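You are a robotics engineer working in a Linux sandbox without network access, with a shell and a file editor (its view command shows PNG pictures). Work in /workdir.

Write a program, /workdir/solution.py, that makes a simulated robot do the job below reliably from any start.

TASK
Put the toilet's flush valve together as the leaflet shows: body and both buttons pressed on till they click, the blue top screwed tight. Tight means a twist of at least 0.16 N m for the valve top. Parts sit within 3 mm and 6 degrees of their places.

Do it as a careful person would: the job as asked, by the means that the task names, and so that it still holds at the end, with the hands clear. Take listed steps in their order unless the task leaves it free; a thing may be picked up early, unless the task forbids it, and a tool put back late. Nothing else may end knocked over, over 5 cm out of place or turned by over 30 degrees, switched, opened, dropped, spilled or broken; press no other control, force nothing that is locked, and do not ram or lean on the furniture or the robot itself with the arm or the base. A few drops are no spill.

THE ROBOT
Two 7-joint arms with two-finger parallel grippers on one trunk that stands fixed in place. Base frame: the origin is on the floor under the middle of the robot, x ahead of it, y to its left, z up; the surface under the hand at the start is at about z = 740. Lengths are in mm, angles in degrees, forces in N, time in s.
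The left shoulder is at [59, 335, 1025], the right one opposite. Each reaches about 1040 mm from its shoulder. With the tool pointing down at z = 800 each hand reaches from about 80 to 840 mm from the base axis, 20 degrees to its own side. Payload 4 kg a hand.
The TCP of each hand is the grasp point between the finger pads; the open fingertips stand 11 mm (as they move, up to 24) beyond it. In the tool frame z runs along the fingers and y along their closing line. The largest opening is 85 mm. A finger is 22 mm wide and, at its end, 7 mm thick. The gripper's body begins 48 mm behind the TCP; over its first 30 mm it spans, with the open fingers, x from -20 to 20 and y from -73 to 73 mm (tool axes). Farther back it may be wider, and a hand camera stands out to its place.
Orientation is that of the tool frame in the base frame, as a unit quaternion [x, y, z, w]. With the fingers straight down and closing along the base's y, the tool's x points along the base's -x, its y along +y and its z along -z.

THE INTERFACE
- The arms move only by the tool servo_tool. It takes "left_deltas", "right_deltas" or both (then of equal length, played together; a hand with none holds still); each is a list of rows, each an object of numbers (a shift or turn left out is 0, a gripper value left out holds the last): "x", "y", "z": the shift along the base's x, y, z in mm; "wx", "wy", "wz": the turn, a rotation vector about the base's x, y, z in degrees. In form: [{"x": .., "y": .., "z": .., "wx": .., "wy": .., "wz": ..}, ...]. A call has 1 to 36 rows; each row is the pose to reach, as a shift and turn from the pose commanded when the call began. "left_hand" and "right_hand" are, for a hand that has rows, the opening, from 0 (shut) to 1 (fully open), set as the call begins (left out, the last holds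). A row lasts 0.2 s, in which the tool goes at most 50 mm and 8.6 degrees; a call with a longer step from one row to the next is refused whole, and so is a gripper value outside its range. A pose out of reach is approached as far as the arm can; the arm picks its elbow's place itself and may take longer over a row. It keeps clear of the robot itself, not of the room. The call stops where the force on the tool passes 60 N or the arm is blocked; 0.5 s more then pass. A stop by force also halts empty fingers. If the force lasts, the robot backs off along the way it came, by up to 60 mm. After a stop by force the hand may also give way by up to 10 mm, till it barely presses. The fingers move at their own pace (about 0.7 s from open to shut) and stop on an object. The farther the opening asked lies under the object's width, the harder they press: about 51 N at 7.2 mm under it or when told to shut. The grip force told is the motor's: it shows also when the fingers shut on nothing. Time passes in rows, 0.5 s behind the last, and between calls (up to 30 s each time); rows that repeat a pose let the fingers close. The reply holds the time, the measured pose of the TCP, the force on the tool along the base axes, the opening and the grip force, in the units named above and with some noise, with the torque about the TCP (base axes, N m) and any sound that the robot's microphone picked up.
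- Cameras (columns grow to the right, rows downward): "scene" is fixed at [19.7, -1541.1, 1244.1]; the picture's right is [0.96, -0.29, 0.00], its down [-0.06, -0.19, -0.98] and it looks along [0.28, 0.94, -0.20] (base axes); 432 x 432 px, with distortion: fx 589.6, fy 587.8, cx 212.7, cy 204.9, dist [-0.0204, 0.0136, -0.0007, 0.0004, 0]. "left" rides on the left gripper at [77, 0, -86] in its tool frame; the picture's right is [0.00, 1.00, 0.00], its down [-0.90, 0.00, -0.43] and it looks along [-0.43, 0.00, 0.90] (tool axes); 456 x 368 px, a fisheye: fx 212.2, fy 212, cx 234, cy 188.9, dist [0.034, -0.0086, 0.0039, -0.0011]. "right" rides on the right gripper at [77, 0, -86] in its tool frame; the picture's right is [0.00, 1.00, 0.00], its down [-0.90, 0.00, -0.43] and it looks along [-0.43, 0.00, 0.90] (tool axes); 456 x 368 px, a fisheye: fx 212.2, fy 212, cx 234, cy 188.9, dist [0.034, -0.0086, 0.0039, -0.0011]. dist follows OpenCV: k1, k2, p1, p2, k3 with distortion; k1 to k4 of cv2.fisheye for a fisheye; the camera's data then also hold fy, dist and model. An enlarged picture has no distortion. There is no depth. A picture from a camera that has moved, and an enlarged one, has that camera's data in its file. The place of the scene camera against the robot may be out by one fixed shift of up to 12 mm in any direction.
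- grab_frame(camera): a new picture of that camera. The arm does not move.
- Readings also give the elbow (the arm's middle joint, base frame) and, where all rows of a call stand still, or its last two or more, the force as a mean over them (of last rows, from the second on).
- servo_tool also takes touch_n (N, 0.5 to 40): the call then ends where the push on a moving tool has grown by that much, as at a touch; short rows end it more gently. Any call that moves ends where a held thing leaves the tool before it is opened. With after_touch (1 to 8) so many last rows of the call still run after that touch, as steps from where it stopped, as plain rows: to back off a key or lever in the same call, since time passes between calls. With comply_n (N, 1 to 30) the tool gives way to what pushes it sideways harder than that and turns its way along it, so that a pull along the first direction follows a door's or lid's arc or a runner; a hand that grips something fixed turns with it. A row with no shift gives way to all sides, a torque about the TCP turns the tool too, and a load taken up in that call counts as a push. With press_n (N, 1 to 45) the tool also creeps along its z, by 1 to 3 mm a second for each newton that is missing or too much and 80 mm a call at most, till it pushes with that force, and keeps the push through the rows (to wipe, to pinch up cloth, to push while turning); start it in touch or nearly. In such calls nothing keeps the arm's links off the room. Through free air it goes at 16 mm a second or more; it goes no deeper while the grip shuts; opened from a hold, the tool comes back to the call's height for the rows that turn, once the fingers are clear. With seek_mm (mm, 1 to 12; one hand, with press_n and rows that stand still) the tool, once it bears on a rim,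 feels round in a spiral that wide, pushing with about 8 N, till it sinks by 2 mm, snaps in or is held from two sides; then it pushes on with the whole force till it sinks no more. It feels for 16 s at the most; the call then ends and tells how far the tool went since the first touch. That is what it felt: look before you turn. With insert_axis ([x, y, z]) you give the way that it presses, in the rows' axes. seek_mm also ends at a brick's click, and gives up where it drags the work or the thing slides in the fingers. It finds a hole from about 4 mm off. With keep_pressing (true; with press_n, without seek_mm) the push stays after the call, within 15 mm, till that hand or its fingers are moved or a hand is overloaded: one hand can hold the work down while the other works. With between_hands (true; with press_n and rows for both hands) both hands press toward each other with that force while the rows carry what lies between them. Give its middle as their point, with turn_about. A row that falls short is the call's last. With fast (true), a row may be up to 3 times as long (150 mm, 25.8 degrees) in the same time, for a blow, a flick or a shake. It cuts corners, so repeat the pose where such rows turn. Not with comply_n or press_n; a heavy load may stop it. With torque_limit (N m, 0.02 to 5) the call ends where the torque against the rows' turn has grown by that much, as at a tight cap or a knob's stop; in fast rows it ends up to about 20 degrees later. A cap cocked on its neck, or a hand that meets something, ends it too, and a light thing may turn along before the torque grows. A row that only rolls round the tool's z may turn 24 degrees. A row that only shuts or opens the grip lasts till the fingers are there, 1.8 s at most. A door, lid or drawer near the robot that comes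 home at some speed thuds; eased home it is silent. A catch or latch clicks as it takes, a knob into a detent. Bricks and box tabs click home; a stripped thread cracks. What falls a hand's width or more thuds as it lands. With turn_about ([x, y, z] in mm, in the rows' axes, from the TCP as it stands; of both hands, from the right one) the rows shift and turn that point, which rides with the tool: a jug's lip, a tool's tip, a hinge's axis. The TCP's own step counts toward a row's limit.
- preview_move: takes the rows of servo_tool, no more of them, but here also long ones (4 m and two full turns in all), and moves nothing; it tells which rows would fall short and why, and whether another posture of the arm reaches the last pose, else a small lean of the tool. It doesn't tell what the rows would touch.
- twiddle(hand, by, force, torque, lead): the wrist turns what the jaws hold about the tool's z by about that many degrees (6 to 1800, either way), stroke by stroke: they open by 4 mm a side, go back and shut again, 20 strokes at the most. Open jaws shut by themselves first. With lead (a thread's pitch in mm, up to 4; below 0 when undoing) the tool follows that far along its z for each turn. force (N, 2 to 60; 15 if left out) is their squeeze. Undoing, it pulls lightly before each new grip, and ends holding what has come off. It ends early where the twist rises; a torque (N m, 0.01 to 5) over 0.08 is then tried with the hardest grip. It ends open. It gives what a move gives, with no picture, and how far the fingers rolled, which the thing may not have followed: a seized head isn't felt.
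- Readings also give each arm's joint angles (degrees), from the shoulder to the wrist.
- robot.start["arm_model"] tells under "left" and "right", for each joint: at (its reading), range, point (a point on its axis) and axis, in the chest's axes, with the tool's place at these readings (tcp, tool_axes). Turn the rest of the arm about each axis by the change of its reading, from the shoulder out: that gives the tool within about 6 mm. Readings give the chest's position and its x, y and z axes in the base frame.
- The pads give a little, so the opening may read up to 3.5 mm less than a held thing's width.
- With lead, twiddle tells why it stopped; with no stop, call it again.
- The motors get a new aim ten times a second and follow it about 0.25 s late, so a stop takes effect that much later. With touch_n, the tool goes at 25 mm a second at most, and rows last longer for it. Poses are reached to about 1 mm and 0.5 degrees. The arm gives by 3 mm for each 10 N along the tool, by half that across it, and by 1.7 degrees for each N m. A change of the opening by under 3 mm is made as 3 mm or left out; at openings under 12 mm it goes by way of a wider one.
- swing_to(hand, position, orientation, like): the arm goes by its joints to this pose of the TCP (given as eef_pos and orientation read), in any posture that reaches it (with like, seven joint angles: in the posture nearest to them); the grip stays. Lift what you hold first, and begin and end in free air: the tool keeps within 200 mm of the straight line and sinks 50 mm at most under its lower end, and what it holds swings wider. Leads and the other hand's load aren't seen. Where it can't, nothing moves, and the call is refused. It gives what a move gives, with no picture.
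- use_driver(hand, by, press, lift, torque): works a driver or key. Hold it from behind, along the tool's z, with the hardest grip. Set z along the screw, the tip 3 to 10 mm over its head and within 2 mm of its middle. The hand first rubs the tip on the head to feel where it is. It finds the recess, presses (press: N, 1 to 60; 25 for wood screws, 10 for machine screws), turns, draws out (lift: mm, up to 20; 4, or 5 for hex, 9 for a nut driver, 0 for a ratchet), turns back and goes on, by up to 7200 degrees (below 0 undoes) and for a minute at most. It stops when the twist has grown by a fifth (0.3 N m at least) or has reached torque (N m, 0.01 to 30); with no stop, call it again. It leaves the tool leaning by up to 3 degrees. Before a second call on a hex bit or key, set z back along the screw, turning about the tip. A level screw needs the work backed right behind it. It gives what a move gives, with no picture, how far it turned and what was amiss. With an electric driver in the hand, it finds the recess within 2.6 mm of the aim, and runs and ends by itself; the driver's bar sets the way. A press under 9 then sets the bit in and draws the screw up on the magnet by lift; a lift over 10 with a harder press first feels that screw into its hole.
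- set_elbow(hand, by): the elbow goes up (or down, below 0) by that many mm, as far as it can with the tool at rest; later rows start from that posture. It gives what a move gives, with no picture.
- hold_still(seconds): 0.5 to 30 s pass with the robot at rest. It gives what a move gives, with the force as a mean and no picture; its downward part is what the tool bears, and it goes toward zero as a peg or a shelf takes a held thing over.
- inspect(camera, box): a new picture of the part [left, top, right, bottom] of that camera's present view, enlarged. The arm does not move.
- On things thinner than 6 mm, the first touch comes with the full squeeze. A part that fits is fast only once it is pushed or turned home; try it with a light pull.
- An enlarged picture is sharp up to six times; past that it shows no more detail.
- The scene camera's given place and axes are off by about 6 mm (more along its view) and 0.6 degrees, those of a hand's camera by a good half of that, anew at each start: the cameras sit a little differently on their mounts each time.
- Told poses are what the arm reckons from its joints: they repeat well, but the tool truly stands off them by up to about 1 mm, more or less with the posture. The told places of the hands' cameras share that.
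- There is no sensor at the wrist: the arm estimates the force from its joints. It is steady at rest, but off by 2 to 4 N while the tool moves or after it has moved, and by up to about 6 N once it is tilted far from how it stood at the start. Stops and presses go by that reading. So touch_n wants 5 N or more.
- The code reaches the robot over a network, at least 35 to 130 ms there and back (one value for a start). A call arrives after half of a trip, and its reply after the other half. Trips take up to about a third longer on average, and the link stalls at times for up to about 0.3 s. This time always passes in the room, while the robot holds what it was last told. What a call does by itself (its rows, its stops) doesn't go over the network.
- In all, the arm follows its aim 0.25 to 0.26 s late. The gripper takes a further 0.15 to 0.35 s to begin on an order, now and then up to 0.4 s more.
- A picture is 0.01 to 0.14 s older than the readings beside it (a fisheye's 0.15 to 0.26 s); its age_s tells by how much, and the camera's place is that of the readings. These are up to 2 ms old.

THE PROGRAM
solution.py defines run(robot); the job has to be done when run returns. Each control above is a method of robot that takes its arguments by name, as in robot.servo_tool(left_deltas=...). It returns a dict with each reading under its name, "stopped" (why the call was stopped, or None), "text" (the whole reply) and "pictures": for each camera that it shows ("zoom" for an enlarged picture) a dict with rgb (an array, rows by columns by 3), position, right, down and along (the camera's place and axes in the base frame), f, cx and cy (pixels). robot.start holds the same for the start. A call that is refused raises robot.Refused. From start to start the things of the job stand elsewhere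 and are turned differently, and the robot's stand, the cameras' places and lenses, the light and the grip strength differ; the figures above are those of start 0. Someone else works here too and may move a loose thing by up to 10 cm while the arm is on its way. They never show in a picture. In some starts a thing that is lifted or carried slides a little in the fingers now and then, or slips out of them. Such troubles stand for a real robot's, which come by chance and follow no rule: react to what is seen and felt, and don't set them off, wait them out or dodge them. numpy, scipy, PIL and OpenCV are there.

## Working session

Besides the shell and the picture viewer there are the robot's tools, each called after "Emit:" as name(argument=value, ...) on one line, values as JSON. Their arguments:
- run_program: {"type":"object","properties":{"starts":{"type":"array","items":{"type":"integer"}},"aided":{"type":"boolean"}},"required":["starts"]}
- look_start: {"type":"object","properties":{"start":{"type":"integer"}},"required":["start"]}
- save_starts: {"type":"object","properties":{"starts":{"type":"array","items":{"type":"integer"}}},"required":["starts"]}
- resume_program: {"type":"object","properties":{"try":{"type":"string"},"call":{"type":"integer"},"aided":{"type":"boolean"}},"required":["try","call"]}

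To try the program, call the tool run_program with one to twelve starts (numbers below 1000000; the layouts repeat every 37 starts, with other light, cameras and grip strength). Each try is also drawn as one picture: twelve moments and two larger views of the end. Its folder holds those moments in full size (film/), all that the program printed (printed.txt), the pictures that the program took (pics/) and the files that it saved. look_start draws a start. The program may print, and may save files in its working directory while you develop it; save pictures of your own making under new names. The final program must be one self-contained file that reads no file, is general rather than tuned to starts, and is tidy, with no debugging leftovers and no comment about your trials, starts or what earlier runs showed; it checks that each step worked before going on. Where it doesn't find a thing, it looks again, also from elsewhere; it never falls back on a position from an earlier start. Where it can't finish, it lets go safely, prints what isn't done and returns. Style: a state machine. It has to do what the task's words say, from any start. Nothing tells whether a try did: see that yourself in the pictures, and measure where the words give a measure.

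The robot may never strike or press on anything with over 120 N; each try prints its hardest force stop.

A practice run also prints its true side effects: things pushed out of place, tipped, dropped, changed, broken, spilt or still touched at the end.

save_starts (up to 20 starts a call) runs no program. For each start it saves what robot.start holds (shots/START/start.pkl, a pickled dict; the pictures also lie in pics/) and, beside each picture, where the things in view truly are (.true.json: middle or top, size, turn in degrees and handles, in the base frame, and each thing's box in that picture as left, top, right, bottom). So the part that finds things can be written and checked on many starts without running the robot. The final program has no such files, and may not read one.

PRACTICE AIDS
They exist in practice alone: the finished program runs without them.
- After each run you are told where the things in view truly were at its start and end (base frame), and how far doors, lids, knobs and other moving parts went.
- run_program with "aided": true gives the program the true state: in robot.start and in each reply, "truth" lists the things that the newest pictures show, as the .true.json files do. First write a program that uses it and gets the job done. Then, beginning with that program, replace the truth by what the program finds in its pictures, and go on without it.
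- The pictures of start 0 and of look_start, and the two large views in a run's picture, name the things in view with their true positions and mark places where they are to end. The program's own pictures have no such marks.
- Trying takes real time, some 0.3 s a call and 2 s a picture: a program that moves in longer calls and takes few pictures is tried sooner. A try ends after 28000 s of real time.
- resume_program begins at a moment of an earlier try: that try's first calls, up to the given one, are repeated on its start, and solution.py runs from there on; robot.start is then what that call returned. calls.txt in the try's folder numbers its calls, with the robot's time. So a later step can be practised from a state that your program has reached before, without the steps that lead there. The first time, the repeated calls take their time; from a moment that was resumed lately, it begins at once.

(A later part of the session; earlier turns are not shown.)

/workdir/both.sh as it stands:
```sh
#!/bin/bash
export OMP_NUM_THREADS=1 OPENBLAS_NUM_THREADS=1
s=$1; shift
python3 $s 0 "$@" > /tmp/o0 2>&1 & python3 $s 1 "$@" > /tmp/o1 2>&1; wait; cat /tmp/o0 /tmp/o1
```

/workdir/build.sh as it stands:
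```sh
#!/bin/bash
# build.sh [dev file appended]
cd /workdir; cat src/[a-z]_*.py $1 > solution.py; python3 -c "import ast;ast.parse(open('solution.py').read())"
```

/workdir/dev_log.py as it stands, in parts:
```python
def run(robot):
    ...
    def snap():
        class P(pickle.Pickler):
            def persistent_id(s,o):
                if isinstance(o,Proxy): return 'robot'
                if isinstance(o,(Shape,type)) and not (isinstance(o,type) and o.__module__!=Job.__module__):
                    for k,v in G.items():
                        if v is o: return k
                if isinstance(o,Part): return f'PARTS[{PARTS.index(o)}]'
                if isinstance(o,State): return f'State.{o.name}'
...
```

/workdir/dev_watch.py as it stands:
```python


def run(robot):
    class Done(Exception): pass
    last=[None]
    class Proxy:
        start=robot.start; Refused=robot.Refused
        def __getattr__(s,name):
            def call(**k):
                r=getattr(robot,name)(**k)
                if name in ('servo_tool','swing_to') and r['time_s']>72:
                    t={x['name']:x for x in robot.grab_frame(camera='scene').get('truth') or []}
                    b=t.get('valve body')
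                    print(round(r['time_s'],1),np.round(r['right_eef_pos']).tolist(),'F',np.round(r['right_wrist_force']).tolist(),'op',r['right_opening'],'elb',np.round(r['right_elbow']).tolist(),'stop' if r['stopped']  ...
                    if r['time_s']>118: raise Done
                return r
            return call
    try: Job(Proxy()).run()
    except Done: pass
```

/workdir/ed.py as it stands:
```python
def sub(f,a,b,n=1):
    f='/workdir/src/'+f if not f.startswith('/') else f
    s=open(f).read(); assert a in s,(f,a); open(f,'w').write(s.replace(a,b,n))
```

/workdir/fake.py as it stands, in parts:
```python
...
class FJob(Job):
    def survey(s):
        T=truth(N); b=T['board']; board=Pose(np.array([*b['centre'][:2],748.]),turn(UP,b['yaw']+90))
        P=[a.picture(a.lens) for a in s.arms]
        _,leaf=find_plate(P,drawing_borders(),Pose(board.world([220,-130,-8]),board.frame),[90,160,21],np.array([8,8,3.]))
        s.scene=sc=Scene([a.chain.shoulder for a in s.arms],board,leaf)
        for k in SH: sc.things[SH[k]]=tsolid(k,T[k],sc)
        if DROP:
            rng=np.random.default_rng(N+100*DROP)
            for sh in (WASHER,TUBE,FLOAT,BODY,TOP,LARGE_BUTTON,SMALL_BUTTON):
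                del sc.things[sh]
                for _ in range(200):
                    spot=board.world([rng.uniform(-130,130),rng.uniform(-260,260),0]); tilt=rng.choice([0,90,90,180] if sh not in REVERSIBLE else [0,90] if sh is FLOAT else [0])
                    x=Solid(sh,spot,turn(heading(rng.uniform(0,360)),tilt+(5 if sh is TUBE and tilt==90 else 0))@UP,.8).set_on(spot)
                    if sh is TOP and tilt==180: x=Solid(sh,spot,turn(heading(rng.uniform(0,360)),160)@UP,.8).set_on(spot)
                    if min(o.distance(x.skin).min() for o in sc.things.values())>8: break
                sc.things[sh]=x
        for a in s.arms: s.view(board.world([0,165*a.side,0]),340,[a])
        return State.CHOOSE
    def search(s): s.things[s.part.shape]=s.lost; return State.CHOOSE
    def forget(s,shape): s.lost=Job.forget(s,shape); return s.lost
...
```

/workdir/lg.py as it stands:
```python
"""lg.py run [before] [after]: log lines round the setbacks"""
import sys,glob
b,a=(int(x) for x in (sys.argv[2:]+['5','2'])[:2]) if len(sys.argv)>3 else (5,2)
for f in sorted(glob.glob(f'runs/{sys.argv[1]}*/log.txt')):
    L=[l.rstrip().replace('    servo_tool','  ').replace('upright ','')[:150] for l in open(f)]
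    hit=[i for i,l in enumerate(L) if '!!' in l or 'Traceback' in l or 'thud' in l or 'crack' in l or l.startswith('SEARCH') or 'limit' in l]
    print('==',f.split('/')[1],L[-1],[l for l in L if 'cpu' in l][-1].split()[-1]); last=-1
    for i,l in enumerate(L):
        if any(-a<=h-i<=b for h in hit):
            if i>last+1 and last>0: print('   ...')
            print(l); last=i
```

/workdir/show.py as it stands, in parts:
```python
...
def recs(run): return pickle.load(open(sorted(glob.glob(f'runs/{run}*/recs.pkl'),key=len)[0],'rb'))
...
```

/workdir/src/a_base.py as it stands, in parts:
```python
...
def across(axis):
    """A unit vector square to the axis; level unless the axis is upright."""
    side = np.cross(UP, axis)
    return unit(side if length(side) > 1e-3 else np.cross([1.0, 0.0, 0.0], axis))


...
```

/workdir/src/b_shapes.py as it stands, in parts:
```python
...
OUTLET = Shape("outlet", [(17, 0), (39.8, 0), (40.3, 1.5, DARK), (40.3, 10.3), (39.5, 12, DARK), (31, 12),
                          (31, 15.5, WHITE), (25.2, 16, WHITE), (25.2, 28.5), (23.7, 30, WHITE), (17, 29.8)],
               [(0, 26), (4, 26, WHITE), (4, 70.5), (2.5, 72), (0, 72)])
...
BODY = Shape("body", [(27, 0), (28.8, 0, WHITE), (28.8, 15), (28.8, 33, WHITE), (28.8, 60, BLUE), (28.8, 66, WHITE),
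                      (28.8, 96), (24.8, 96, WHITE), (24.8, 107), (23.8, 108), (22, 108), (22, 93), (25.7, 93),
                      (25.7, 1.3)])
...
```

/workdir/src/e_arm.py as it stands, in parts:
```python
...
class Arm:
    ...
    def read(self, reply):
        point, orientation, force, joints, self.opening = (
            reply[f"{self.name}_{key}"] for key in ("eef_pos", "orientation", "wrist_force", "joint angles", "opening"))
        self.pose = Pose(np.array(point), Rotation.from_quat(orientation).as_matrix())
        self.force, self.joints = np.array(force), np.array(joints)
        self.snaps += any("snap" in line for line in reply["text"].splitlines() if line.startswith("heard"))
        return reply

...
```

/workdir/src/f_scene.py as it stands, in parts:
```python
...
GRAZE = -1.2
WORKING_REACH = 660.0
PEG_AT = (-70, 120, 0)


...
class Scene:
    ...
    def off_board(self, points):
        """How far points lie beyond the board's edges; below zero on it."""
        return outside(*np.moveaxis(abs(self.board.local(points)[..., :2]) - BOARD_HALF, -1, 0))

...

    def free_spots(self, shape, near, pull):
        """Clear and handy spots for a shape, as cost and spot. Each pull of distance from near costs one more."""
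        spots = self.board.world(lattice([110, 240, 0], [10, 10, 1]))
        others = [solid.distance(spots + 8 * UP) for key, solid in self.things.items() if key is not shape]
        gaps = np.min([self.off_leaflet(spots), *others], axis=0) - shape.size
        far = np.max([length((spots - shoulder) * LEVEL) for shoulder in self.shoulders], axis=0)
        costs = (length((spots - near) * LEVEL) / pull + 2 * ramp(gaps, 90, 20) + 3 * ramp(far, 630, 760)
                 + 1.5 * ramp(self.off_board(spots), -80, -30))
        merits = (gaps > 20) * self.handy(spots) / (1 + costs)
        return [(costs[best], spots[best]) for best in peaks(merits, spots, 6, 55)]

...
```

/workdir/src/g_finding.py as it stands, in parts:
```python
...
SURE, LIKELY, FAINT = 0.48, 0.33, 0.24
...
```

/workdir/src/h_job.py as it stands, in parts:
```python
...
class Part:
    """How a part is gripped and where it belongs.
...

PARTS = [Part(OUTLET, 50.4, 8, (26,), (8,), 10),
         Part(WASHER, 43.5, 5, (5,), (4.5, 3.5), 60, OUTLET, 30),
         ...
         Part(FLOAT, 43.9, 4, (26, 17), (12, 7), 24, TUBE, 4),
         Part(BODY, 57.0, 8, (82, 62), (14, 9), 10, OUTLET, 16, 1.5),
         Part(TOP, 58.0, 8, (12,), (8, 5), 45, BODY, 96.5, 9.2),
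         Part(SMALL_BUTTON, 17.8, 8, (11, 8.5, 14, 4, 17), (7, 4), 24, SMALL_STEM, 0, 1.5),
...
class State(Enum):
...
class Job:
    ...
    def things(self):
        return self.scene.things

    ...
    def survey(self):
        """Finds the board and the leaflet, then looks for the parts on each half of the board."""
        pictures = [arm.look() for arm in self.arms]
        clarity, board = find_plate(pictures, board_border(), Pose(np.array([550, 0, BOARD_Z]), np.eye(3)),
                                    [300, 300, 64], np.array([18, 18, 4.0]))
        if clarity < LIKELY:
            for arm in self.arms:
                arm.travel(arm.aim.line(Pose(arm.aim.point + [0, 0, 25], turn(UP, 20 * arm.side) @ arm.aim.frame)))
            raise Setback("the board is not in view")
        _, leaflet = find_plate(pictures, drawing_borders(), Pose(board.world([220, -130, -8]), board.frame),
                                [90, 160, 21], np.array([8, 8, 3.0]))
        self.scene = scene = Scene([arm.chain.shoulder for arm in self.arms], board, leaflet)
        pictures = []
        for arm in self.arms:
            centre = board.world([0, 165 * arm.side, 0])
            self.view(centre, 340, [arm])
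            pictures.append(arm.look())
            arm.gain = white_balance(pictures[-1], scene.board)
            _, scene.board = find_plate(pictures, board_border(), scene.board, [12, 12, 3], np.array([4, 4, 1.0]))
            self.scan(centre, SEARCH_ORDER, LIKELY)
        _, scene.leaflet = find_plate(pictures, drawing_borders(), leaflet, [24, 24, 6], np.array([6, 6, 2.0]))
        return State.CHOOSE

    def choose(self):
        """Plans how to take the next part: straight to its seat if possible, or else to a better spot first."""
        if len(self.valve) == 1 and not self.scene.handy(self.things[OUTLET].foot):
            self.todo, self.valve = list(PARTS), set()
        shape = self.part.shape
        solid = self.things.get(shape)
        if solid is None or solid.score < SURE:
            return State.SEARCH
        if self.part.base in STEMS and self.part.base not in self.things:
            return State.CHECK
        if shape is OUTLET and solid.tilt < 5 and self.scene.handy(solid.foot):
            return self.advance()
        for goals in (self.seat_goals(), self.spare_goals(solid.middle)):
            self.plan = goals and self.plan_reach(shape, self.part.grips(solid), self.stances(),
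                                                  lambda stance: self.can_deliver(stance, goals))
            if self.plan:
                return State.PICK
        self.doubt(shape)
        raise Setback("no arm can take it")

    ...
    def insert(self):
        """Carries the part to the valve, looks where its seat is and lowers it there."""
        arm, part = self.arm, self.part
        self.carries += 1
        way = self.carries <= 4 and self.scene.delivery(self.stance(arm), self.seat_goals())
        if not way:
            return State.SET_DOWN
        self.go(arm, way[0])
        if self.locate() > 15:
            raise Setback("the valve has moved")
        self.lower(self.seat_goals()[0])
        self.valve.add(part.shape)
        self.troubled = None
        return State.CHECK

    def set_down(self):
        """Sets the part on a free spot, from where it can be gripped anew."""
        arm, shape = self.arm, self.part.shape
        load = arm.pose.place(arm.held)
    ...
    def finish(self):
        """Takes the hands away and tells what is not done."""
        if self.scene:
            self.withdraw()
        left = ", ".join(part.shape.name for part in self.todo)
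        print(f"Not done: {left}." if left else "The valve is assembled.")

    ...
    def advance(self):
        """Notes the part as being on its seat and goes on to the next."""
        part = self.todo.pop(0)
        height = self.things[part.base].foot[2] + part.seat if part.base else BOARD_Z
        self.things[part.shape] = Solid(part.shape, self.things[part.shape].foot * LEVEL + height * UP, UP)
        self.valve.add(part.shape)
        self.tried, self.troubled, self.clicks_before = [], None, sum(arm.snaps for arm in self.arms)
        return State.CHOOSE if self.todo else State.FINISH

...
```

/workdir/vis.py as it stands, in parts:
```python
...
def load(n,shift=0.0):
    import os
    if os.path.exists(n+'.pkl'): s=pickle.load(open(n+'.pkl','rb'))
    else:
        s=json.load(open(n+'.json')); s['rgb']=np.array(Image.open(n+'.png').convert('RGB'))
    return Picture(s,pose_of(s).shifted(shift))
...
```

```bash
cd /workdir; head -8 runs/029_start29/printed.txt | cut -c1-150; cat > t23.py <<'E'
import glob,pickle,re,numpy as np
from collections import defaultdict
# where each loose part truly was over time in the aided runs
for d in sorted(glob.glob('runs/02[456]_*')):
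    R=pickle.load(open(d+'/recs.pkl','rb')); H=defaultdict(list)
    for r in R:
        if r['truth'] and r['fn']=='find_loose' and r['solid'][0]=='body': H['body'].append((tuple(r['truth']['centre']),r['truth']['yaw'],r['truth']['tilt']))
    u=[]
    for h in H['body']:
        if not u or u[-1]!=h: u.append(h)
    print(d[5:],u)
E
python3 t23.py | cut -c1-190
```

```text
73.5 [350.0, 83.0, 779.0] F [0.0, -1.0, -0.0] op 62.1 elb [233.0, -90.0, 1324.0]  ([368.0, -308.0, 777.0], -8.0)
74.8 [350.0, 83.0, 779.0] F [0.0, -1.0, -0.0] op 42.9 elb [233.0, -90.0, 1324.0]  ([368.0, -308.0, 777.0], -85.0)
75.8 [350.0, 83.0, 803.0] F [0.0, -0.0, -1.0] op 42.9 elb [226.0, -101.0, 1337.0]  ([368.0, -308.0, 777.0], -95.0)
77.5 [372.0, -60.0, 857.0] F [0.0, 0.0, -1.0] op 42.9 elb [213.0, -206.0, 1396.0]  ([368.0, -308.0, 777.0], -95.0)
79.1 [436.0, -27.0, 856.0] F [1.0, -1.0, -0.0] op 42.9 elb [253.0, -184.0, 1369.0]  ([368.0, -308.0, 777.0], -95.0)
80.6 [436.0, -27.0, 856.0] F [1.0, -1.0, -0.0] op 42.9 elb [253.0, -184.0, 1369.0]  ([368.0, -308.0, 777.0], -95.0)
85.4 [435.0, -27.0, 801.0] F [0.0, -1.0, 0.0] op 42.9 elb [278.0, -165.0, 1345.0] stop ([368.0, -309.0, 777.0], -97.0)
86.6 [435.0, -27.0, 801.0] F [0.0, -1.0, -0.0] op 56.0 elb [278.0, -165.0, 1345.0]  ([356.0, -504.0, 641.0], -81.0)
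024_start11 [((418.0, -276.0, 777.0), -88.0, 90), ((424.0, -275.0, 776.0), 2.0, 90)]
024_start12 [((478.0, -220.0, 777.0), -2.0, 90), ((478.0, -230.0, 777.0), -91.0, 90), ((425.0, -132.0, 802.0), -69.0, 0)]
024_start14 [((473.0, -270.0, 777.0), -143.0, 90), ((479.0, -278.0, 777.0), -53.0, 90)]
024_start16 [((725.0, 144.0, 777.0), 94.0, 90), ((720.0, 144.0, 777.0), -179.0, 91)]
024_start19 [((543.0, 168.0, 777.0), 175.0, 90), ((541.0, 158.0, 777.0), -100.0, 90)]
024_start6 [((512.0, -5.0, 777.0), -64.0, 90), ((503.0, -9.0, 777.0), -154.0, 90)]
024_start8 [((606.0, -166.0, 777.0), -49.0, 90), ((599.0, -173.0, 777.0), -138.0, 90)]
024_start9 [((475.0, -5.0, 777.0), -126.0, 90), ((484.0, -11.0, 777.0), -37.0, 90)]
025_start40 [((612.0, -102.0, 777.0), 138.0, 90), ((605.0, -109.0, 777.0), -133.0, 90)]
025_start41 [((580.0, 59.0, 777.0), 40.0, 90), ((584.0, 55.0, 777.0), -53.0, 90)]
025_start42 [((616.0, -290.0, 777.0), 52.0, 90), ((609.0, -283.0, 777.0), 135.0, 90)]
025_start44 [((658.0, -127.0, 777.0), -152.0, 90), ((653.0, -118.0, 777.0), 118.0, 90)]
025_start47 [((417.0, -40.0, 777.0), -164.0, 90), ((418.0, -50.0, 777.0), -85.0, 90)]
025_start49 [((478.0, -221.0, 777.0), -2.0, 90), ((478.0, -231.0, 777.0), -91.0, 90)]
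025_start50 [((540.0, -222.0, 777.0), 143.0, 90), ((533.0, -230.0, 777.0), -130.0, 90)]
025_start52 [((566.0, 79.0, 777.0), -114.0, 90), ((557.0, 83.0, 777.0), 156.0, 90)]
025_start54 [((527.0, -219.0, 777.0), 40.0, 90), ((531.0, -223.0, 776.0), -47.0, 91)]
025_start55 [((508.0, 60.0, 777.0), -109.0, 90), ((499.0, 63.0, 777.0), 160.0, 90)]
026_start42 [((616.0, -290.0, 777.0), 52.0, 90), ((609.0, -283.0, 777.0), 135.0, 90)]
026_start74 [((491.0, 191.0, 777.0), -53.0, 90), ((483.0, 184.0, 777.0), -142.0, 90)]
026_start75 [((691.0, -7.0, 777.0), 95.0, 90), ((681.0, -8.0, 777.0), -177.0, 90)]
026_start76 [((524.0, -286.0, 777.0), -39.0, 90), ((518.0, -294.0, 777.0), -129.0, 90)]
026_start78 [((580.0, 59.0, 777.0), 40.0, 90), ((584.0, 54.0, 777.0), -53.0, 90)]
026_start79 [((616.0, -290.0, 777.0), 52.0, 90), ((616.0, -290.0, 777.0), 133.0, 90)]
026_start81 [((658.0, -127.0, 777.0), -152.0, 90), ((663.0, -135.0, 777.0), -62.0, 90)]
026_start87 [((540.0, -222.0, 777.0), 143.0, 90), ((533.0, -230.0, 777.0), -130.0, 90)]
026_start91 [((527.0, -219.0, 777.0), 40.0, 90), ((531.0, -223.0, 776.0), -47.0, 91)]
026_start92 [((508.0, 60.0, 777.0), -109.0, 90), ((518.0, 56.0, 777.0), -20.0, 90)]
```

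```bash
cd /workdir && python3 - <<'E'
from ed import sub
sub('f_scene.py','''    def free_spots(self, shape, near, pull):''','''    def precarious(self, solid):
        """Whether a solid lies so that a short roll would take it off the board."""
        rolled = solid.middle + np.outer([-ROLL, ROLL], across(solid.axis))
        return abs(solid.axis[2]) < 0.3 and self.off_board(rolled).max() > 0

    def free_spots(self, shape, near, pull):''')
sub('f_scene.py','''WORKING_REACH = 660.0
''','''WORKING_REACH = 660.0
ROLL = 25.0
''')
sub('h_job.py','''         Part(BODY, 57.0, 8, (82, 62), (14, 9), 10, OUTLET, 16, 1.5),
''','''         replace(LOOSE_BODY, base=OUTLET, seat=16, proud=1.5),
''')
sub('h_job.py','''PARTS = [Part(OUTLET, 50.4''','''LOOSE_BODY = Part(BODY, 57.0, 8, (82, 62), (14, 9), 10)
PARTS = [Part(OUTLET, 50.4''')
sub('h_job.py','''        """Finds the board and the leaflet, then looks for the parts on each half of the board."""
''','''        """Finds the board and the leaflet, then looks for the parts on each half of the board.

        The body rolls at the slightest jolt, so it is seen to before anything else is touched.
        """
''')
sub('h_job.py','''np.array([6, 6, 2.0]))
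        return State.CHOOSE
''','''np.array([6, 6, 2.0]))
        self.todo.insert(0, LOOSE_BODY)
        return State.CHOOSE
''')
sub('h_job.py','''        solid = self.things.get(shape)
        if solid is None or solid.score < SURE:
            return State.SEARCH
''','''        solid = self.things.get(shape)
        found = solid is not None and solid.score >= SURE
        if self.part is LOOSE_BODY and (found and not self.scene.precarious(solid) or self.setbacks[self.part] > 4):
            return self.proceed()
        if not found:
            return State.SEARCH
''')
sub('h_job.py','''        """Notes the part as being on its seat and goes on to the next."""
        part = self.todo.pop(0)
        height''','''        """Notes the part as being on its seat and goes on."""
        part = self.part
        height''')
sub('h_job.py','''        self.valve.add(part.shape)
        self.tried, self.troubled''','''        self.valve.add(part.shape)
        return self.proceed()

    def proceed(self):
        """Goes on to the next part."""
        self.todo.pop(0)
        self.tried, self.troubled''')
sub('h_job.py','''for part in self.todo)
''','''for part in self.todo if part in PARTS)
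''')
E
sed -i "s/if isinstance(o,Part): return f'PARTS\[{PARTS.index(o)}\]'/if isinstance(o,Part): return 'LOOSE_BODY' if o is LOOSE_BODY else f'PARTS[{PARTS.index(o)}]'/" dev_log.py; grep -n "LOOSE_BODY" dev_log.py src/*.py | cut -c1-160; ./build.sh dev_log.py; cat truth.py; ls shots | tr '\n' ' '
```

```text
dev_log.py:50:                if isinstance(o,Part): return 'LOOSE_BODY' if o is LOOSE_BODY else f'PARTS[{PARTS.index(o)}]'
src/h_job.py:31:LOOSE_BODY = Part(BODY, 57.0, 8, (82, 62), (14, 9), 10)
src/h_job.py:36:         replace(LOOSE_BODY, base=OUTLET, seat=16, proud=1.5),
src/h_job.py:144:        self.todo.insert(0, LOOSE_BODY)
src/h_job.py:154:        if self.part is LOOSE_BODY and (found and not self.scene.precarious(solid) or self.setbacks[self.part] > 4):
import json,glob,numpy as np,pickle
SHORT={'valve outlet':'outlet','outlet washer':'washer','lift tube':'tube','ring float':'float','valve body':'body','valve top':'top','large flush button':'large button','small flush button':'small button','flush valve board':'board','flush valve leaflet':'leaflet'}
def truth(n):
    T={}
    for f in glob.glob(f'shots/{n}/pics/*true.json'):
        for t in json.load(open(f))['things']: T[SHORT.get(t['name'],t['name'])]=t
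    return T
def start(n): return pickle.load(open(f'shots/{n}/start.pkl','rb'))
if __name__=='__main__':
  for n in range(20):
    T=truth(n);b=T['board'];l=T.get('leaflet',dict(yaw=np.nan,size=0));a=np.radians(b['yaw']+90);R=np.array([[np.cos(a),np.sin(a)],[-np.sin(a),np.cos(a)]])
    f=lambda k:(R@(np.array(T[k]['centre'][:2])-b['centre'][:2])).round().astype(int).tolist() if k in T else None
    print(n,b['centre'][:2],b['yaw'],'leaf',f('leaflet'),l['yaw']-b['yaw'],*[f'{k[:3]}{f(k)}'+(f"/{T[k]['tilt']}" if k in T and T[k]['tilt'] else '') for k in ['outlet','washer','float','tube','body','top','large button','small button']],[k for k in T if k not in SHORT.values()])
0 1 10 11 12 13 14 15 16 17 18 19 2 3 4 5 6 7 8 9 
```

Emit:
save_starts(starts=[20,21,22,23,24,25,26,27,28,29,30,31])

```text
shots/20: start.pkl, pics/000_scene.true.json, pics/000_right.true.json, pics/000_left.true.json
shots/21: start.pkl, pics/000_scene.true.json, pics/000_right.true.json, pics/000_left.true.json
shots/22: start.pkl, pics/000_scene.true.json, pics/000_right.true.json, pics/000_left.true.json
shots/23: start.pkl, pics/000_scene.true.json, pics/000_right.true.json, pics/000_left.true.json
shots/24: start.pkl, pics/000_scene.true.json, pics/000_right.true.json, pics/000_left.true.json
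shots/25: start.pkl, pics/000_scene.true.json, pics/000_right.true.json, pics/000_left.true.json
shots/26: start.pkl, pics/000_scene.true.json, pics/000_right.true.json, pics/000_left.true.json
shots/27: start.pkl, pics/000_scene.true.json, pics/000_right.true.json, pics/000_left.true.json
shots/28: start.pkl, pics/000_scene.true.json, pics/000_right.true.json, pics/000_left.true.json
shots/29: start.pkl, pics/000_scene.true.json, pics/000_right.true.json, pics/000_left.true.json
shots/30: start.pkl, pics/000_scene.true.json, pics/000_right.true.json, pics/000_left.true.json
shots/31: start.pkl, pics/000_scene.true.json, pics/000_right.true.json, pics/000_left.true.json
```

```bash
cd /workdir && python3 - <<'E'
s=open('fake.py').read()
s=s.replace("""340,[a])
        return State.CHOOSE""","""340,[a])
        s.todo.insert(0,LOOSE_BODY)
        return State.CHOOSE""")
open('fake.py','w').write(s)
E
time ./both.sh fake.py "list(range(32))" 2>&1 | sort -n | cut -c1-170
```

```text
0 was:r0 tub:r0 flo:l0 bod:l60 top:l0 hold:l sma:r0 lar:r0  250s cpu7
1 swing bod:l-60 relay was:l0 tub:l0 flo:l0 bod:r0 top:r0 hold:l sma:r0 lar:r0  277s cpu9
2 was:r0 tub:r0 flo:r0 bod:r60 top:r0 hold:r sma:r0 lar:r0  256s cpu9
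3 swing was:r0 tub:l0 flo:l0 bod:l-60 top:l0 hold:l sma:r0 lar:r0  253s cpu7
4 was:r0 tub:l0 flo:l0 bod:l75 top:l0 hold:l sma:r-75/4 lar:l-20  276s cpu13
5 was:r0 tub:r0 flo:r0 bod:r75 top:r-20 hold:r swing sma:r0 lar:r0  256s cpu7
6 swing was:l0 tub:l0 flo:l0 bod:r-60 top:l0 hold:l sma:r0 lar:l0  262s cpu7
7 swing swing was:l0 tub:l0 flo:l0 bod:r-60 swing top:r0 hold:r sma:l-75/4 lar:l0 swing  272s cpu10
8 was:r0 tub:r0 flo:r0 bod:r75 top:r0 hold:r sma:l0 lar:l0  254s cpu9
9 swing was:r0 tub:r0 flo:l0 bod:l60 top:r0 hold:r sma:r0 lar:r0  256s cpu7
10 was:l0 tub:l0 flo:l0 bod:l-60 top:r0 hold:r swing sma:l0 lar:l-20/4  255s cpu7
11 swing was:r0 tub:l0 flo:l0 bod:r-45 top:r0 hold:r sma:l-20/4 lar:l0  255s cpu7
12 swing was:r0 tub:r60 flo:r0 bod:r75 swing top:l0 hold:l sma:r0 lar:r0  265s cpu16
13 swing was:r0 tub:r0 flo:r0 bod:r-60 top:r0 hold:r swing sma:r0 lar:r0  255s cpu9
14 swing was:r0 tub:r0 flo:r0 bod:r-75 top:r0 hold:r swing sma:l0 lar:l0  250s cpu10
15 swing was:r0 tub:r0 flo:r0 bod:r-60 top:l0 hold:l sma:r0 lar:r0  252s cpu8
16 was:r0 tub:l20 flo:l0 bod:l-60 top:r45 hold:r swing sma:l20/4 lar:l20/4  264s cpu10
17 swing was:r0 tub:l0 flo:l0 bod:r75 top:r0 hold:r swing sma:l0 lar:l0  257s cpu7
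18 swing out:r20 relay was:l0 tub:l45 flo:l20 bod:l60 top:r0 hold:r swing sma:l0 lar:r0 !JOINTS  283s cpu9
19 was:r0 tub:r0 flo:l0 bod:l-75 top:l0 hold:l sma:r0 lar:r0  257s cpu9
20 was:r0 tub:r0 flo:l0 bod:l60 top:l0 hold:r sma:l0 lar:l0  254s cpu12
21 was:r0 tub:r-75/5 swing flo:l0 bod:r-45 top:r0 hold:r sma:r0 lar:r0  260s cpu11
22 was:r0 tub:r0 flo:r0 bod:r60 top:l0 hold:l sma:r0 lar:l0  263s cpu10
23 bod:l60 relay swing was:r0 tub:r0 swing flo:l0 bod:l0 top:r0 hold:r swing sma:l0 lar:l0  285s cpu9
24 swing bod:r-60 relay was:r0 tub:l-75/5 flo:l0 bod:l0 top:l0 hold:l sma:r0 lar:r0  277s cpu13
25 swing was:r0 tub:l0 flo:l0 bod:r-45 top:r0 hold:r sma:l0 lar:r0  258s cpu9
26 swing was:r0 tub:r0 flo:r0 bod:r75 top:r0 hold:r sma:r-20/4 lar:r45/4  254s cpu10
27 swing was:r0 tub:r0 flo:r0 bod:r-75 top:l0 hold:r swing sma:r0 lar:r0 swing  259s cpu12
28 swing was:r0 tub:r0 flo:r0 bod:r75 top:r0 hold:r sma:r0 lar:r0  252s cpu9
29 swing bod:r60 relay was:r0 tub:r0 flo:r0 bod:r0 top:r0 hold:r swing sma:r0 lar:l0  287s cpu12
30 swing was:r0 tub:r0 flo:r0 bod:r-60 top:l0 hold:l sma:r-20/4 lar:r0  260s cpu9
31 swing was:r0 tub:r0 flo:l0 bod:l-60 top:l0 hold:l sma:r0 lar:l0  255s cpu10
real	2m39.893s
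user	4m58.205s
sys	0m3.065s
```

Emit:
run_program(starts=[29,66,103,60,61,112,58,63], aided=true)

```text
start 29: the program ran to its end; ended at 520 s after 312 calls; force stops 0; side effects: none; picture: runs/031_start29/film.png
truly, at the start (base frame, mm): valve outlet middle [435.0, -27.0, 784.0], turned 61.0 degrees; outlet washer middle [349.0, 83.0, 759.0], turned -89.0 degrees; lift tube middle [514.0, -166.0, 790.0], turned -56.0 degrees; ring float middle [378.0, 178.0, 765.0], turned -89.0 degrees; valve body middle [368.0, -308.0, 777.0], turned -8.0 degrees; valve top middle [498.0, -281.0, 762.0], turned 7.0 degrees; large flush button middle [283.0, -248.0, 756.0], turned 114.0 degrees; small flush button middle [407.0, -241.0, 756.0], turned -67.0 degrees; flush valve board middle [420.0, -37.0, 752.0], turned -89.0 degrees; flush valve leaflet middle [699.0, -182.0, 873.0], turned -87.0 degrees
truly, at the end (base frame, mm): valve outlet middle [440.0, -24.0, 784.0], turned 56.0 degrees; outlet washer middle [440.0, -23.0, 781.0], turned -96.0 degrees; lift tube middle [440.0, -24.0, 826.0], turned -72.0 degrees; ring float middle [440.0, -23.0, 805.0], turned -102.0 degrees; valve body middle [440.0, -24.0, 818.0], turned 124.0 degrees; valve top middle [440.0, -24.0, 875.0], turned 2.0 degrees; large flush button middle [428.0, -24.0, 888.0], turned 171.0 degrees; small flush button middle [456.0, -23.0, 888.0], turned -129.0 degrees; flush valve leaflet middle [699.0, -182.0, 873.0], turned -87.0 degrees
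The valve is assembled.

start 66: the program ran to its end; ended at 596 s after 358 calls; force stops 0; side effects: none; picture: runs/031_start66/film.png
truly, at the start (base frame, mm): valve outlet middle [435.0, -27.0, 784.0], turned 61.0 degrees; outlet washer middle [349.0, 83.0, 759.0], turned -89.0 degrees; lift tube middle [514.0, -166.0, 790.0], turned -56.0 degrees; ring float middle [378.0, 178.0, 765.0], turned -89.0 degrees; valve body middle [368.0, -308.0, 777.0], turned -8.0 degrees; valve top middle [498.0, -281.0, 762.0], turned 7.0 degrees; large flush button middle [283.0, -248.0, 756.0], turned 114.0 degrees; small flush button middle [407.0, -241.0, 756.0], turned -67.0 degrees; flush valve leaflet middle [699.0, -182.0, 873.0], turned -87.0 degrees; flush valve board middle [420.0, -37.0, 752.0], turned -89.0 degrees
truly, at the end (base frame, mm): valve outlet middle [438.0, -25.0, 784.0], turned 60.0 degrees; outlet washer middle [437.0, -25.0, 781.0], turned -92.0 degrees; lift tube middle [438.0, -25.0, 826.0], turned -57.0 degrees; ring float middle [438.0, -25.0, 805.0], turned -87.0 degrees; valve body middle [438.0, -25.0, 818.0], turned 115.0 degrees; valve top middle [438.0, -25.0, 875.0], turned 1.0 degrees; large flush button middle [426.0, -25.0, 888.0], turned -166.0 degrees; small flush button middle [454.0, -25.0, 888.0], turned -126.0 degrees; flush valve leaflet middle [699.0, -182.0, 873.0], turned -87.0 degrees
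tube, picking up: it is not where it was
The valve is assembled.

start 103: the program ran to its end; ended at 543 s after 315 calls; force stops 0; side effects: none; picture: runs/031_start103/film.png
truly, at the start (base frame, mm): valve outlet middle [435.0, -27.0, 784.0], turned 61.0 degrees; outlet washer middle [349.0, 83.0, 759.0], turned -89.0 degrees; lift tube middle [514.0, -166.0, 790.0], turned -56.0 degrees; ring float middle [378.0, 178.0, 765.0], turned -89.0 degrees; valve body middle [368.0, -308.0, 777.0], turned -8.0 degrees; valve top middle [498.0, -281.0, 762.0], turned 7.0 degrees; large flush button middle [283.0, -248.0, 756.0], turned 114.0 degrees; small flush button middle [407.0, -241.0, 756.0], turned -67.0 degrees; flush valve leaflet middle [699.0, -182.0, 873.0], turned -87.0 degrees; flush valve board middle [420.0, -37.0, 752.0], turned -89.0 degrees
truly, at the end (base frame, mm): valve outlet middle [439.0, -17.0, 784.0], turned 57.0 degrees; outlet washer middle [439.0, -18.0, 781.0], turned -95.0 degrees; lift tube middle [439.0, -17.0, 826.0], turned -62.0 degrees; ring float middle [440.0, -18.0, 805.0], turned -98.0 degrees; valve body middle [439.0, -17.0, 818.0], turned 123.0 degrees; valve top middle [439.0, -17.0, 875.0], turned 9.0 degrees; large flush button middle [428.0, -19.0, 888.0], turned -174.0 degrees; small flush button middle [455.0, -15.0, 888.0], turned -118.0 degrees; flush valve leaflet middle [699.0, -182.0, 873.0], turned -87.0 degrees
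The valve is assembled.

start 60: the program ran to its end; ended at 516 s after 297 calls; force stops 0; side effects: none; picture: runs/031_start60/film.png
truly, at the start (base frame, mm): valve outlet middle [473.0, 116.0, 784.0], turned -25.0 degrees; outlet washer middle [385.0, 215.0, 759.0], turned -90.0 degrees; lift tube middle [597.0, -24.0, 790.0], turned 148.0 degrees; ring float middle [415.0, 310.0, 765.0], turned -90.0 degrees; valve body middle [313.0, -89.0, 777.0], turned -125.0 degrees; valve top middle [523.0, -156.0, 762.0], turned -115.0 degrees; large flush button middle [381.0, 166.0, 756.0], turned 178.0 degrees; small flush button middle [418.0, 24.0, 756.0], turned 82.0 degrees; flush valve leaflet middle [784.0, -76.0, 873.0], turned -97.0 degrees; flush valve board middle [455.0, 95.0, 752.0], turned -90.0 degrees
truly, at the end (base frame, mm): valve outlet middle [476.0, 120.0, 784.0], turned -32.0 degrees; outlet washer middle [475.0, 120.0, 781.0], turned -93.0 degrees; lift tube middle [475.0, 120.0, 826.0], turned 148.0 degrees; ring float middle [475.0, 120.0, 805.0], turned -84.0 degrees; valve body middle [476.0, 120.0, 818.0], turned -84.0 degrees; valve top middle [476.0, 120.0, 875.0], turned -129.0 degrees; large flush button middle [483.0, 130.0, 888.0], turned 169.0 degrees; small flush button middle [466.0, 108.0, 888.0], turned 88.0 degrees
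truly, parts that move: brown carton right bottom flap turns from 90 (shut) to 0 (open) degrees: -0 at the start, -0 to -0 on the way, -0 at the end; brown carton back bottom flap turns from 90 (shut) to 0 (open) degrees: 0 at the start, 0 to 0 on the way, 0 at the end; brown carton back wall turns from 90 (shut) to 0 (open) degrees: 178 at the start, 178 to 178 on the way, 178 at the end
The valve is assembled.

start 61: the program ran to its end; ended at 511 s after 301 calls; force stops 0; side effects: none; picture: runs/031_start61/film.png
truly, at the start (base frame, mm): valve outlet middle [448.0, 81.0, 784.0], turned -46.0 degrees; outlet washer middle [369.0, 175.0, 759.0], turned -89.0 degrees; lift tube middle [636.0, -53.0, 754.0], turned 95.0 degrees; ring float middle [396.0, 271.0, 765.0], turned -89.0 degrees; valve body middle [562.0, 195.0, 777.0], turned -79.0 degrees; valve top middle [339.0, 49.0, 762.0], turned -27.0 degrees; large flush button middle [455.0, -164.0, 756.0], turned -31.0 degrees; small flush button middle [301.0, 125.0, 757.0], turned 179.0 degrees; flush valve leaflet middle [779.0, -118.0, 873.0], turned -93.0 degrees; flush valve board middle [441.0, 57.0, 752.0], turned -89.0 degrees
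truly, at the end (base frame, mm): valve outlet middle [446.0, 83.0, 784.0], turned -48.0 degrees; outlet washer middle [446.0, 83.0, 781.0], turned -93.0 degrees; lift tube middle [446.0, 83.0, 826.0], turned 165.0 degrees; ring float middle [445.0, 83.0, 805.0], turned -99.0 degrees; valve body middle [446.0, 83.0, 818.0], turned 79.0 degrees; valve top middle [446.0, 83.0, 875.0], turned -30.0 degrees; large flush button middle [436.0, 89.0, 888.0], turned -36.0 degrees; small flush button middle [460.0, 75.0, 888.0], turned -174.0 degrees
body, picking up: it is not where it was
The valve is assembled.

start 112: the program ran to its end; ended at 501 s after 277 calls; force stops 0; side effects: none; picture: runs/031_start112/film.png
truly, at the start (base frame, mm): valve outlet middle [534.0, -158.0, 784.0], turned 43.0 degrees; outlet washer middle [494.0, 24.0, 759.0], turned -92.0 degrees; lift tube middle [427.0, -105.0, 790.0], turned -77.0 degrees; ring float middle [527.0, 118.0, 765.0], turned -92.0 degrees; valve body middle [691.0, -7.0, 777.0], turned 95.0 degrees; valve top middle [564.0, -365.0, 762.0], turned -134.0 degrees; large flush button middle [696.0, -213.0, 756.0], turned 113.0 degrees; small flush button middle [552.0, 30.0, 756.0], turned 76.0 degrees; flush valve board middle [560.0, -98.0, 752.0], turned -92.0 degrees; flush valve leaflet middle [879.0, -251.0, 873.0], turned -82.0 degrees
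truly, at the end (base frame, mm): valve outlet middle [538.0, -159.0, 784.0], turned 34.0 degrees; outlet washer middle [538.0, -159.0, 781.0], turned -105.0 degrees; lift tube middle [538.0, -159.0, 826.0], turned -86.0 degrees; ring float middle [538.0, -158.0, 805.0], turned -103.0 degrees; valve body middle [538.0, -159.0, 818.0], turned -158.0 degrees; valve top middle [538.0, -159.0, 875.0], turned -148.0 degrees; large flush button middle [548.0, -153.0, 888.0], turned 138.0 degrees; small flush button middle [524.0, -168.0, 888.0], turned 122.0 degrees
The valve is assembled.

start 58: the program ran to its end; ended at 492 s after 295 calls; force stops 0; side effects: none; picture: runs/031_start58/film.png
truly, at the start (base frame, mm): valve outlet middle [464.0, 55.0, 784.0], turned -21.0 degrees; outlet washer middle [375.0, 182.0, 759.0], turned -89.0 degrees; lift tube middle [653.0, 193.0, 754.0], turned -114.0 degrees; ring float middle [403.0, 278.0, 765.0], turned -89.0 degrees; valve body middle [402.0, -167.0, 777.0], turned -48.0 degrees; valve top middle [334.0, 81.0, 762.0], turned 44.0 degrees; large flush button middle [333.0, -42.0, 756.0], turned 145.0 degrees; small flush button middle [525.0, -188.0, 756.0], turned -20.0 degrees; flush valve leaflet middle [771.0, -109.0, 873.0], turned -85.0 degrees; flush valve board middle [448.0, 64.0, 752.0], turned -89.0 degrees
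truly, at the end (base frame, mm): valve outlet middle [466.0, 55.0, 784.0], turned -20.0 degrees; outlet washer middle [466.0, 55.0, 781.0], turned -87.0 degrees; lift tube middle [466.0, 56.0, 826.0], turned -131.0 degrees; ring float middle [466.0, 55.0, 805.0], turned -87.0 degrees; valve body middle [466.0, 55.0, 818.0], turned 114.0 degrees; valve top middle [466.0, 55.0, 875.0], turned 42.0 degrees; large flush button middle [457.0, 47.0, 888.0], turned 138.0 degrees; small flush button middle [478.0, 66.0, 888.0], turned -41.0 degrees
truly, parts that move: brown carton right top flap turns from 90 (shut) to 0 (open) degrees: -0 at the start, -0 to -0 on the way, -0 at the end; brown carton back top flap turns from 90 (shut) to 0 (open) degrees: 0 at the start, 0 to 0 on the way, 0 at the end; brown carton front top flap turns from 90 (shut) to 0 (open) degrees: 0 at the start, 0 to 0 on the way, 0 at the end
The valve is assembled.

start 63: the program ran to its end; ended at 467 s after 262 calls; force stops 0; side effects: none; picture: runs/031_start63/film.png
truly, at the start (base frame, mm): valve outlet middle [530.0, -140.0, 784.0], turned -88.0 degrees; outlet washer middle [431.0, -24.0, 759.0], turned -88.0 degrees; lift tube middle [604.0, -37.0, 790.0], turned -42.0 degrees; ring float middle [457.0, 72.0, 765.0], turned -88.0 degrees; valve body middle [416.0, -179.0, 777.0], turned 6.0 degrees; valve top middle [518.0, -237.0, 762.0], turned -90.0 degrees; large flush button middle [656.0, -101.0, 754.0], turned -105.0 degrees; small flush button middle [604.0, -133.0, 756.0], turned -109.0 degrees; flush valve board middle [505.0, -141.0, 752.0], turned -88.0 degrees; flush valve leaflet middle [803.0, -195.0, 873.0], turned -88.0 degrees
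truly, at the end (base frame, mm): valve outlet middle [528.0, -138.0, 784.0], turned -88.0 degrees; outlet washer middle [527.0, -138.0, 781.0], turned -88.0 degrees; lift tube middle [527.0, -138.0, 826.0], turned -40.0 degrees; ring float middle [527.0, -138.0, 805.0], turned -83.0 degrees; valve body middle [528.0, -138.0, 818.0], turned -101.0 degrees; valve top middle [528.0, -138.0, 875.0], turned -85.0 degrees; large flush button middle [527.0, -126.0, 888.0], turned -166.0 degrees; small flush button middle [529.0, -153.0, 888.0], turned -96.0 degrees
The valve is assembled.
```

```bash
cd /workdir; rm -rf bak/src_031; cp -r src bak/src_031; for s in 29 66 103 60 61 112; do echo == $s; sed -n '/^CHOOSE body/,/^CHOOSE outlet/p' runs/031_start$s/log.txt | sed '/^CHOOSE outlet/q' | grep -v "^CHOOSE\|^INSERT\|^RECOVER" | sed 's/    servo_tool/  /' | cut -c1-130; done; python3 lg.py 031_start66 3 12; grep "tube" runs/031_start66/log.txt | head -8
```

```text
== 29
PICK body t=52 cpu=47 right lean 60 h 82 d 14
  #28 loose body 0.75 [369.0,-308.0,776.0] err [1.5,0.2,-1.0] tilt 89.4/90
   r  [399.8,-312.4,781.4] F [0.0,1.0,0.0] op 57.3 35.8
SET_DOWN body t=83 cpu=48 
  #29 load body 1.00 [362.0,-148.0,827.0] err [0.8,-0.9,1.5] tilt 0.2/0
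   r touch was asked; the commanded [359.4,-143.8,834.2] F [1.0,-3.0,-2.0] op 57.3 36.2
  #30 loose body 0.54 [364.0,-148.0,802.0] err [2.7,-0.5,0.0] tilt 0.6/0
== 66
PICK body t=53 cpu=41 right lean 60 h 82 d 14
  #25 loose body 0.74 [368.0,-308.0,776.0] err [-0.0,0.2,-0.9] tilt 89.7/90
   r  [398.7,-311.5,781.5] F [0.0,-1.0,-1.0] op 57.3 44.3
SET_DOWN body t=79 cpu=42 
  #26 load body 1.00 [360.0,-147.0,827.0] err [1.5,0.5,0.4] tilt 0.0/1
   r touch was asked; the commanded [357.7,-142.7,833.8] F [-0.0,1.0,1.0] op 57.3 43.8
  #27 loose body 0.67 [360.0,-146.0,802.0] err [0.7,2.4,0.2] tilt 0.6/0
== 103
PICK body t=50 cpu=45 right lean 60 h 82 d 14
  #29 loose body 0.69 [369.0,-308.0,776.0] err [0.7,0.3,-0.9] tilt 88.9/90
   r  [399.0,-311.1,781.9] F [0.0,1.0,-1.0] op 57.4 44.0
SET_DOWN body t=81 cpu=46 
  #30 load body 0.43 [361.0,-146.0,826.0] err [0.9,-0.0,-0.2] tilt 1.1/1
   r touch was asked; the commanded [357.4,-143.3,833.9] F [1.0,1.0,1.0] op 57.4 44.4
  #31 loose body 0.52 [361.0,-147.0,803.0] err [0.6,0.4,1.0] tilt 1.0/0
== 60
PICK body t=52 cpu=41 right lean 60 h 82 d 14
  #25 loose body 0.67 [313.0,-88.0,777.0] err [-0.0,1.0,0.4] tilt 89.5/90
   r  [330.5,-62.7,782.3] F [2.0,-1.0,2.0] op 57.2 29.7
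SET_DOWN body t=76 cpu=42 
  #26 load body 1.00 [384.0,-106.0,827.0] err [-0.1,-0.5,1.1] tilt 0.1/0
   r touch was asked; the commanded [385.0,-110.2,834.3] F [3.0,0.0,3.0] op 57.2 29.8
  #27 loose body 0.73 [384.0,-106.0,802.0] err [-0.0,0.0,-0.1] tilt 0.4/0
== 61
PICK body t=42 cpu=33 right lean -60 h 82 d 14
  #16 loose body 0.11 [554.0,192.0,768.0] err [14.5,-81.2,-8.9] tilt 90.1/90
  !! it is not where it was snap 0
SEARCH body t=55 cpu=34 
  #17 loose body 0.73 [539.0,272.0,776.0] err [-1.3,-0.9,-0.9] tilt 89.6/90
== 112
PICK body t=41 cpu=28 left lean -60 h 82 d 14
  #16 loose body 0.79 [692.0,-7.0,776.0] err [1.3,-0.0,-1.1] tilt 89.5/90
   l  [690.8,23.7,781.1] F [0.0,-1.0,1.0] op 57.3 34.9
SET_DOWN body t=64 cpu=29 
  #17 load body 1.00 [624.0,-50.0,829.0] err [1.4,1.2,0.4] tilt 5.0/5
   l touch was asked; the commanded [622.2,-51.0,835.9] F [-2.0,-0.0,-0.0] op 57.3 35.7
  #18 loose body 0.67 [617.0,-53.0,801.0] err [2.7,1.2,-0.6] tilt 0.4/0
== 031_start66 end t 595.7 cpu=109
CHOOSE tube t=126 cpu=46
PICK tube t=126 cpu=47 right lean 75 h 66 d 14
  #33 loose tube 0.18 [216.0,220.0,781.0] err [-298.0,386.4,-8.7] tilt 52.2/0
  !! it is not where it was snap 1
RECOVER tube t=133 cpu=47
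CHOOSE tube t=136 cpu=47
SEARCH tube t=136 cpu=47
  #34 loose tube 0.30 [212.0,98.0,766.0] err [-301.7,264.1,-24.3] tilt 90.8/0
  #35 loose tube 0.31 [212.0,94.0,762.0] err [-302.0,259.6,-28.4] tilt 99.9/0
  #36 loose tube 0.23 [187.0,273.0,755.0] err [-327.5,439.5,-34.5] tilt 99.1/0
  #37 loose tube 0.16 [212.0,69.0,764.0] err [-301.8,235.3,-26.5] tilt 83.3/0
  #38 loose tube 0.14 [203.0,98.0,756.0] err [-310.6,264.0,-34.3] tilt 97.0/0
  #39 loose tube 0.11 [527.0,251.0,766.0] err [12.7,417.1,-24.3] tilt 90.8/0
  #40 loose tube 0.15 [307.0,271.0,781.0] err [-206.6,437.1,-9.3] tilt 59.5/0
  #41 loose tube 0.31 [660.0,210.0,761.0] err [146.3,376.5,-29.0] tilt 85.4/0
  #42 loose tube 0.05 [511.0,249.0,786.0] err [-2.7,415.5,-4.1] tilt 37.4/0
  #43 loose tube 0.24 [219.0,215.0,755.0] err [-294.7,380.5,-34.8] tilt 97.9/0
  #44 loose tube 0.16 [427.0,276.0,778.0] err [-87.2,442.5,-12.5] tilt 57.8/0
  #45 loose tube 0.22 [586.0,30.0,788.0] err [71.8,196.3,-2.1] tilt 53.1/0
  #9 loose tube 0.30 [593.0,-13.0,777.0] err [78.9,153.3,-12.7] tilt 70.6/0
  #10 loose tube 0.29 [221.0,32.0,760.0] err [-293.0,198.1,-30.3] tilt 90.5/0
  #11 loose tube 0.48 [227.0,212.0,774.0] err [-287.2,378.0,-15.9] tilt 72.4/0
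CHOOSE tube t=126 cpu=46 
PICK tube t=126 cpu=47 right lean 75 h 66 d 14
  #33 loose tube 0.18 [216.0,220.0,781.0] err [-298.0,386.4,-8.7] tilt 52.2/0
RECOVER tube t=133 cpu=47 
CHOOSE tube t=136 cpu=47 
```

```bash
cd /workdir && cat > t24.py <<'E'
import glob,re,numpy as np
from collections import defaultdict
Tr=defaultdict(list);Fa=defaultdict(list)
for f in sorted(glob.glob('runs/02[456]_*/log.txt')+glob.glob('runs/031_*/log.txt')):
    for l in open(f):
        if l.startswith('CHOOSE'): break
        m=re.match(r'\s+#\d+ loose (.+?) (\d\.\d\d) \[.*?\] err \[(.*?)\]',l)
        if m:
            e=np.linalg.norm(np.array(m[3].split(','),float)); (Tr if e<10 else Fa)[m[1]].append(float(m[2]))
for k in Tr:
    t=np.array(Tr[k]); f=np.array(Fa[k] or [0])
    print(f'{k:13s} true n={len(t)}',np.percentile(t,[0,5,25,50,75]).round(2),' false n=',len(f),np.sort(f)[::-1][:6])
E
python3 t24.py; sed -n '/^SURVEY/,/^CHOOSE/p' runs/031_start66/log.txt | cut -c1-60 | tr '\n' ';' | sed 's/ loose//g; s/ err[^;]*//g'
```

```text
float         true n=36 [0.69 0.79 0.85 0.86 0.88]  false n= 1 [0]
washer        true n=36 [0.67 0.77 0.83 0.84 0.85]  false n= 1 [0]
top           true n=36 [0.59 0.61 0.69 0.72 0.77]  false n= 69 [0.34 0.32 0.3  0.26 0.26 0.26]
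outlet        true n=37 [0.48 0.52 0.58 0.63 0.66]  false n= 15 [0.28 0.25 0.25 0.16 0.16 0.14]
tube          true n=35 [0.54 0.58 0.65 0.79 0.82]  false n= 86 [0.48 0.48 0.47 0.45 0.45 0.43]
small button  true n=45 [0.21 0.26 0.44 0.67 0.73]  false n= 94 [0.52 0.43 0.4  0.38 0.37 0.36]
body          true n=36 [0.6  0.67 0.72 0.74 0.79]  false n= 98 [0.32 0.3  0.3  0.27 0.27 0.26]
large button  true n=37 [0.38 0.59 0.68 0.73 0.77]  false n= 95 [0.4  0.4  0.35 0.34 0.33 0.32]
SURVEY outlet t=0 cpu=0 ;  #0 float 0.88 [378.0,178.0,764.0];  #1 washer 0.86 [350.0,83.0,758.0];  #2 top 0.11 [675.0,151.0,769.0];  #3 top 0.20 [686.0,152.0,771.0];  #4 outlet 0.69 [436.0,-27.0,784.0];  #5 body 0.14 [666.0,164.0,793.0];  #6 body 0.16 [248.0,201.0,774.0];  #7 body 0.07 [691.0,193.0,771.0];  #8 body 0.12 [685.0,151.0,772.0];  #9 tube 0.30 [593.0,-13.0,777.0];  #10 tube 0.29 [221.0,32.0,760.0];  #11 tube 0.48 [227.0,212.0,774.0];  #12 large button 0.24 [221.0,-12.0,754.0];  #13 large button 0.24 [220.0,83.0,753.0];  #14 large button 0.27 [214.0,83.0,753.0];  #15 large button 0.22 [679.0,184.0,753.0];  #16 small button 0.31 [213.0,83.0,749.0];  #17 small button 0.22 [214.0,-14.0,749.0];  #18 small button 0.31 [213.0,83.0,749.0];  #19 small button 0.22 [214.0,-14.0,749.0];  #20 top 0.72 [499.0,-282.0,758.0];  #21 body 0.24 [648.0,-331.0,798.0];  #22 body 0.74 [369.0,-310.0,776.0];  #23 large button 0.75 [284.0,-250.0,756.0];  #24 small button 0.78 [408.0,-242.0,757.0];  mounts [(np.float64(0.88), '[-0.4,2.1,3.9]', '[1.0,0.99,1.;CHOOSE body t=53 cpu=40 ;
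```

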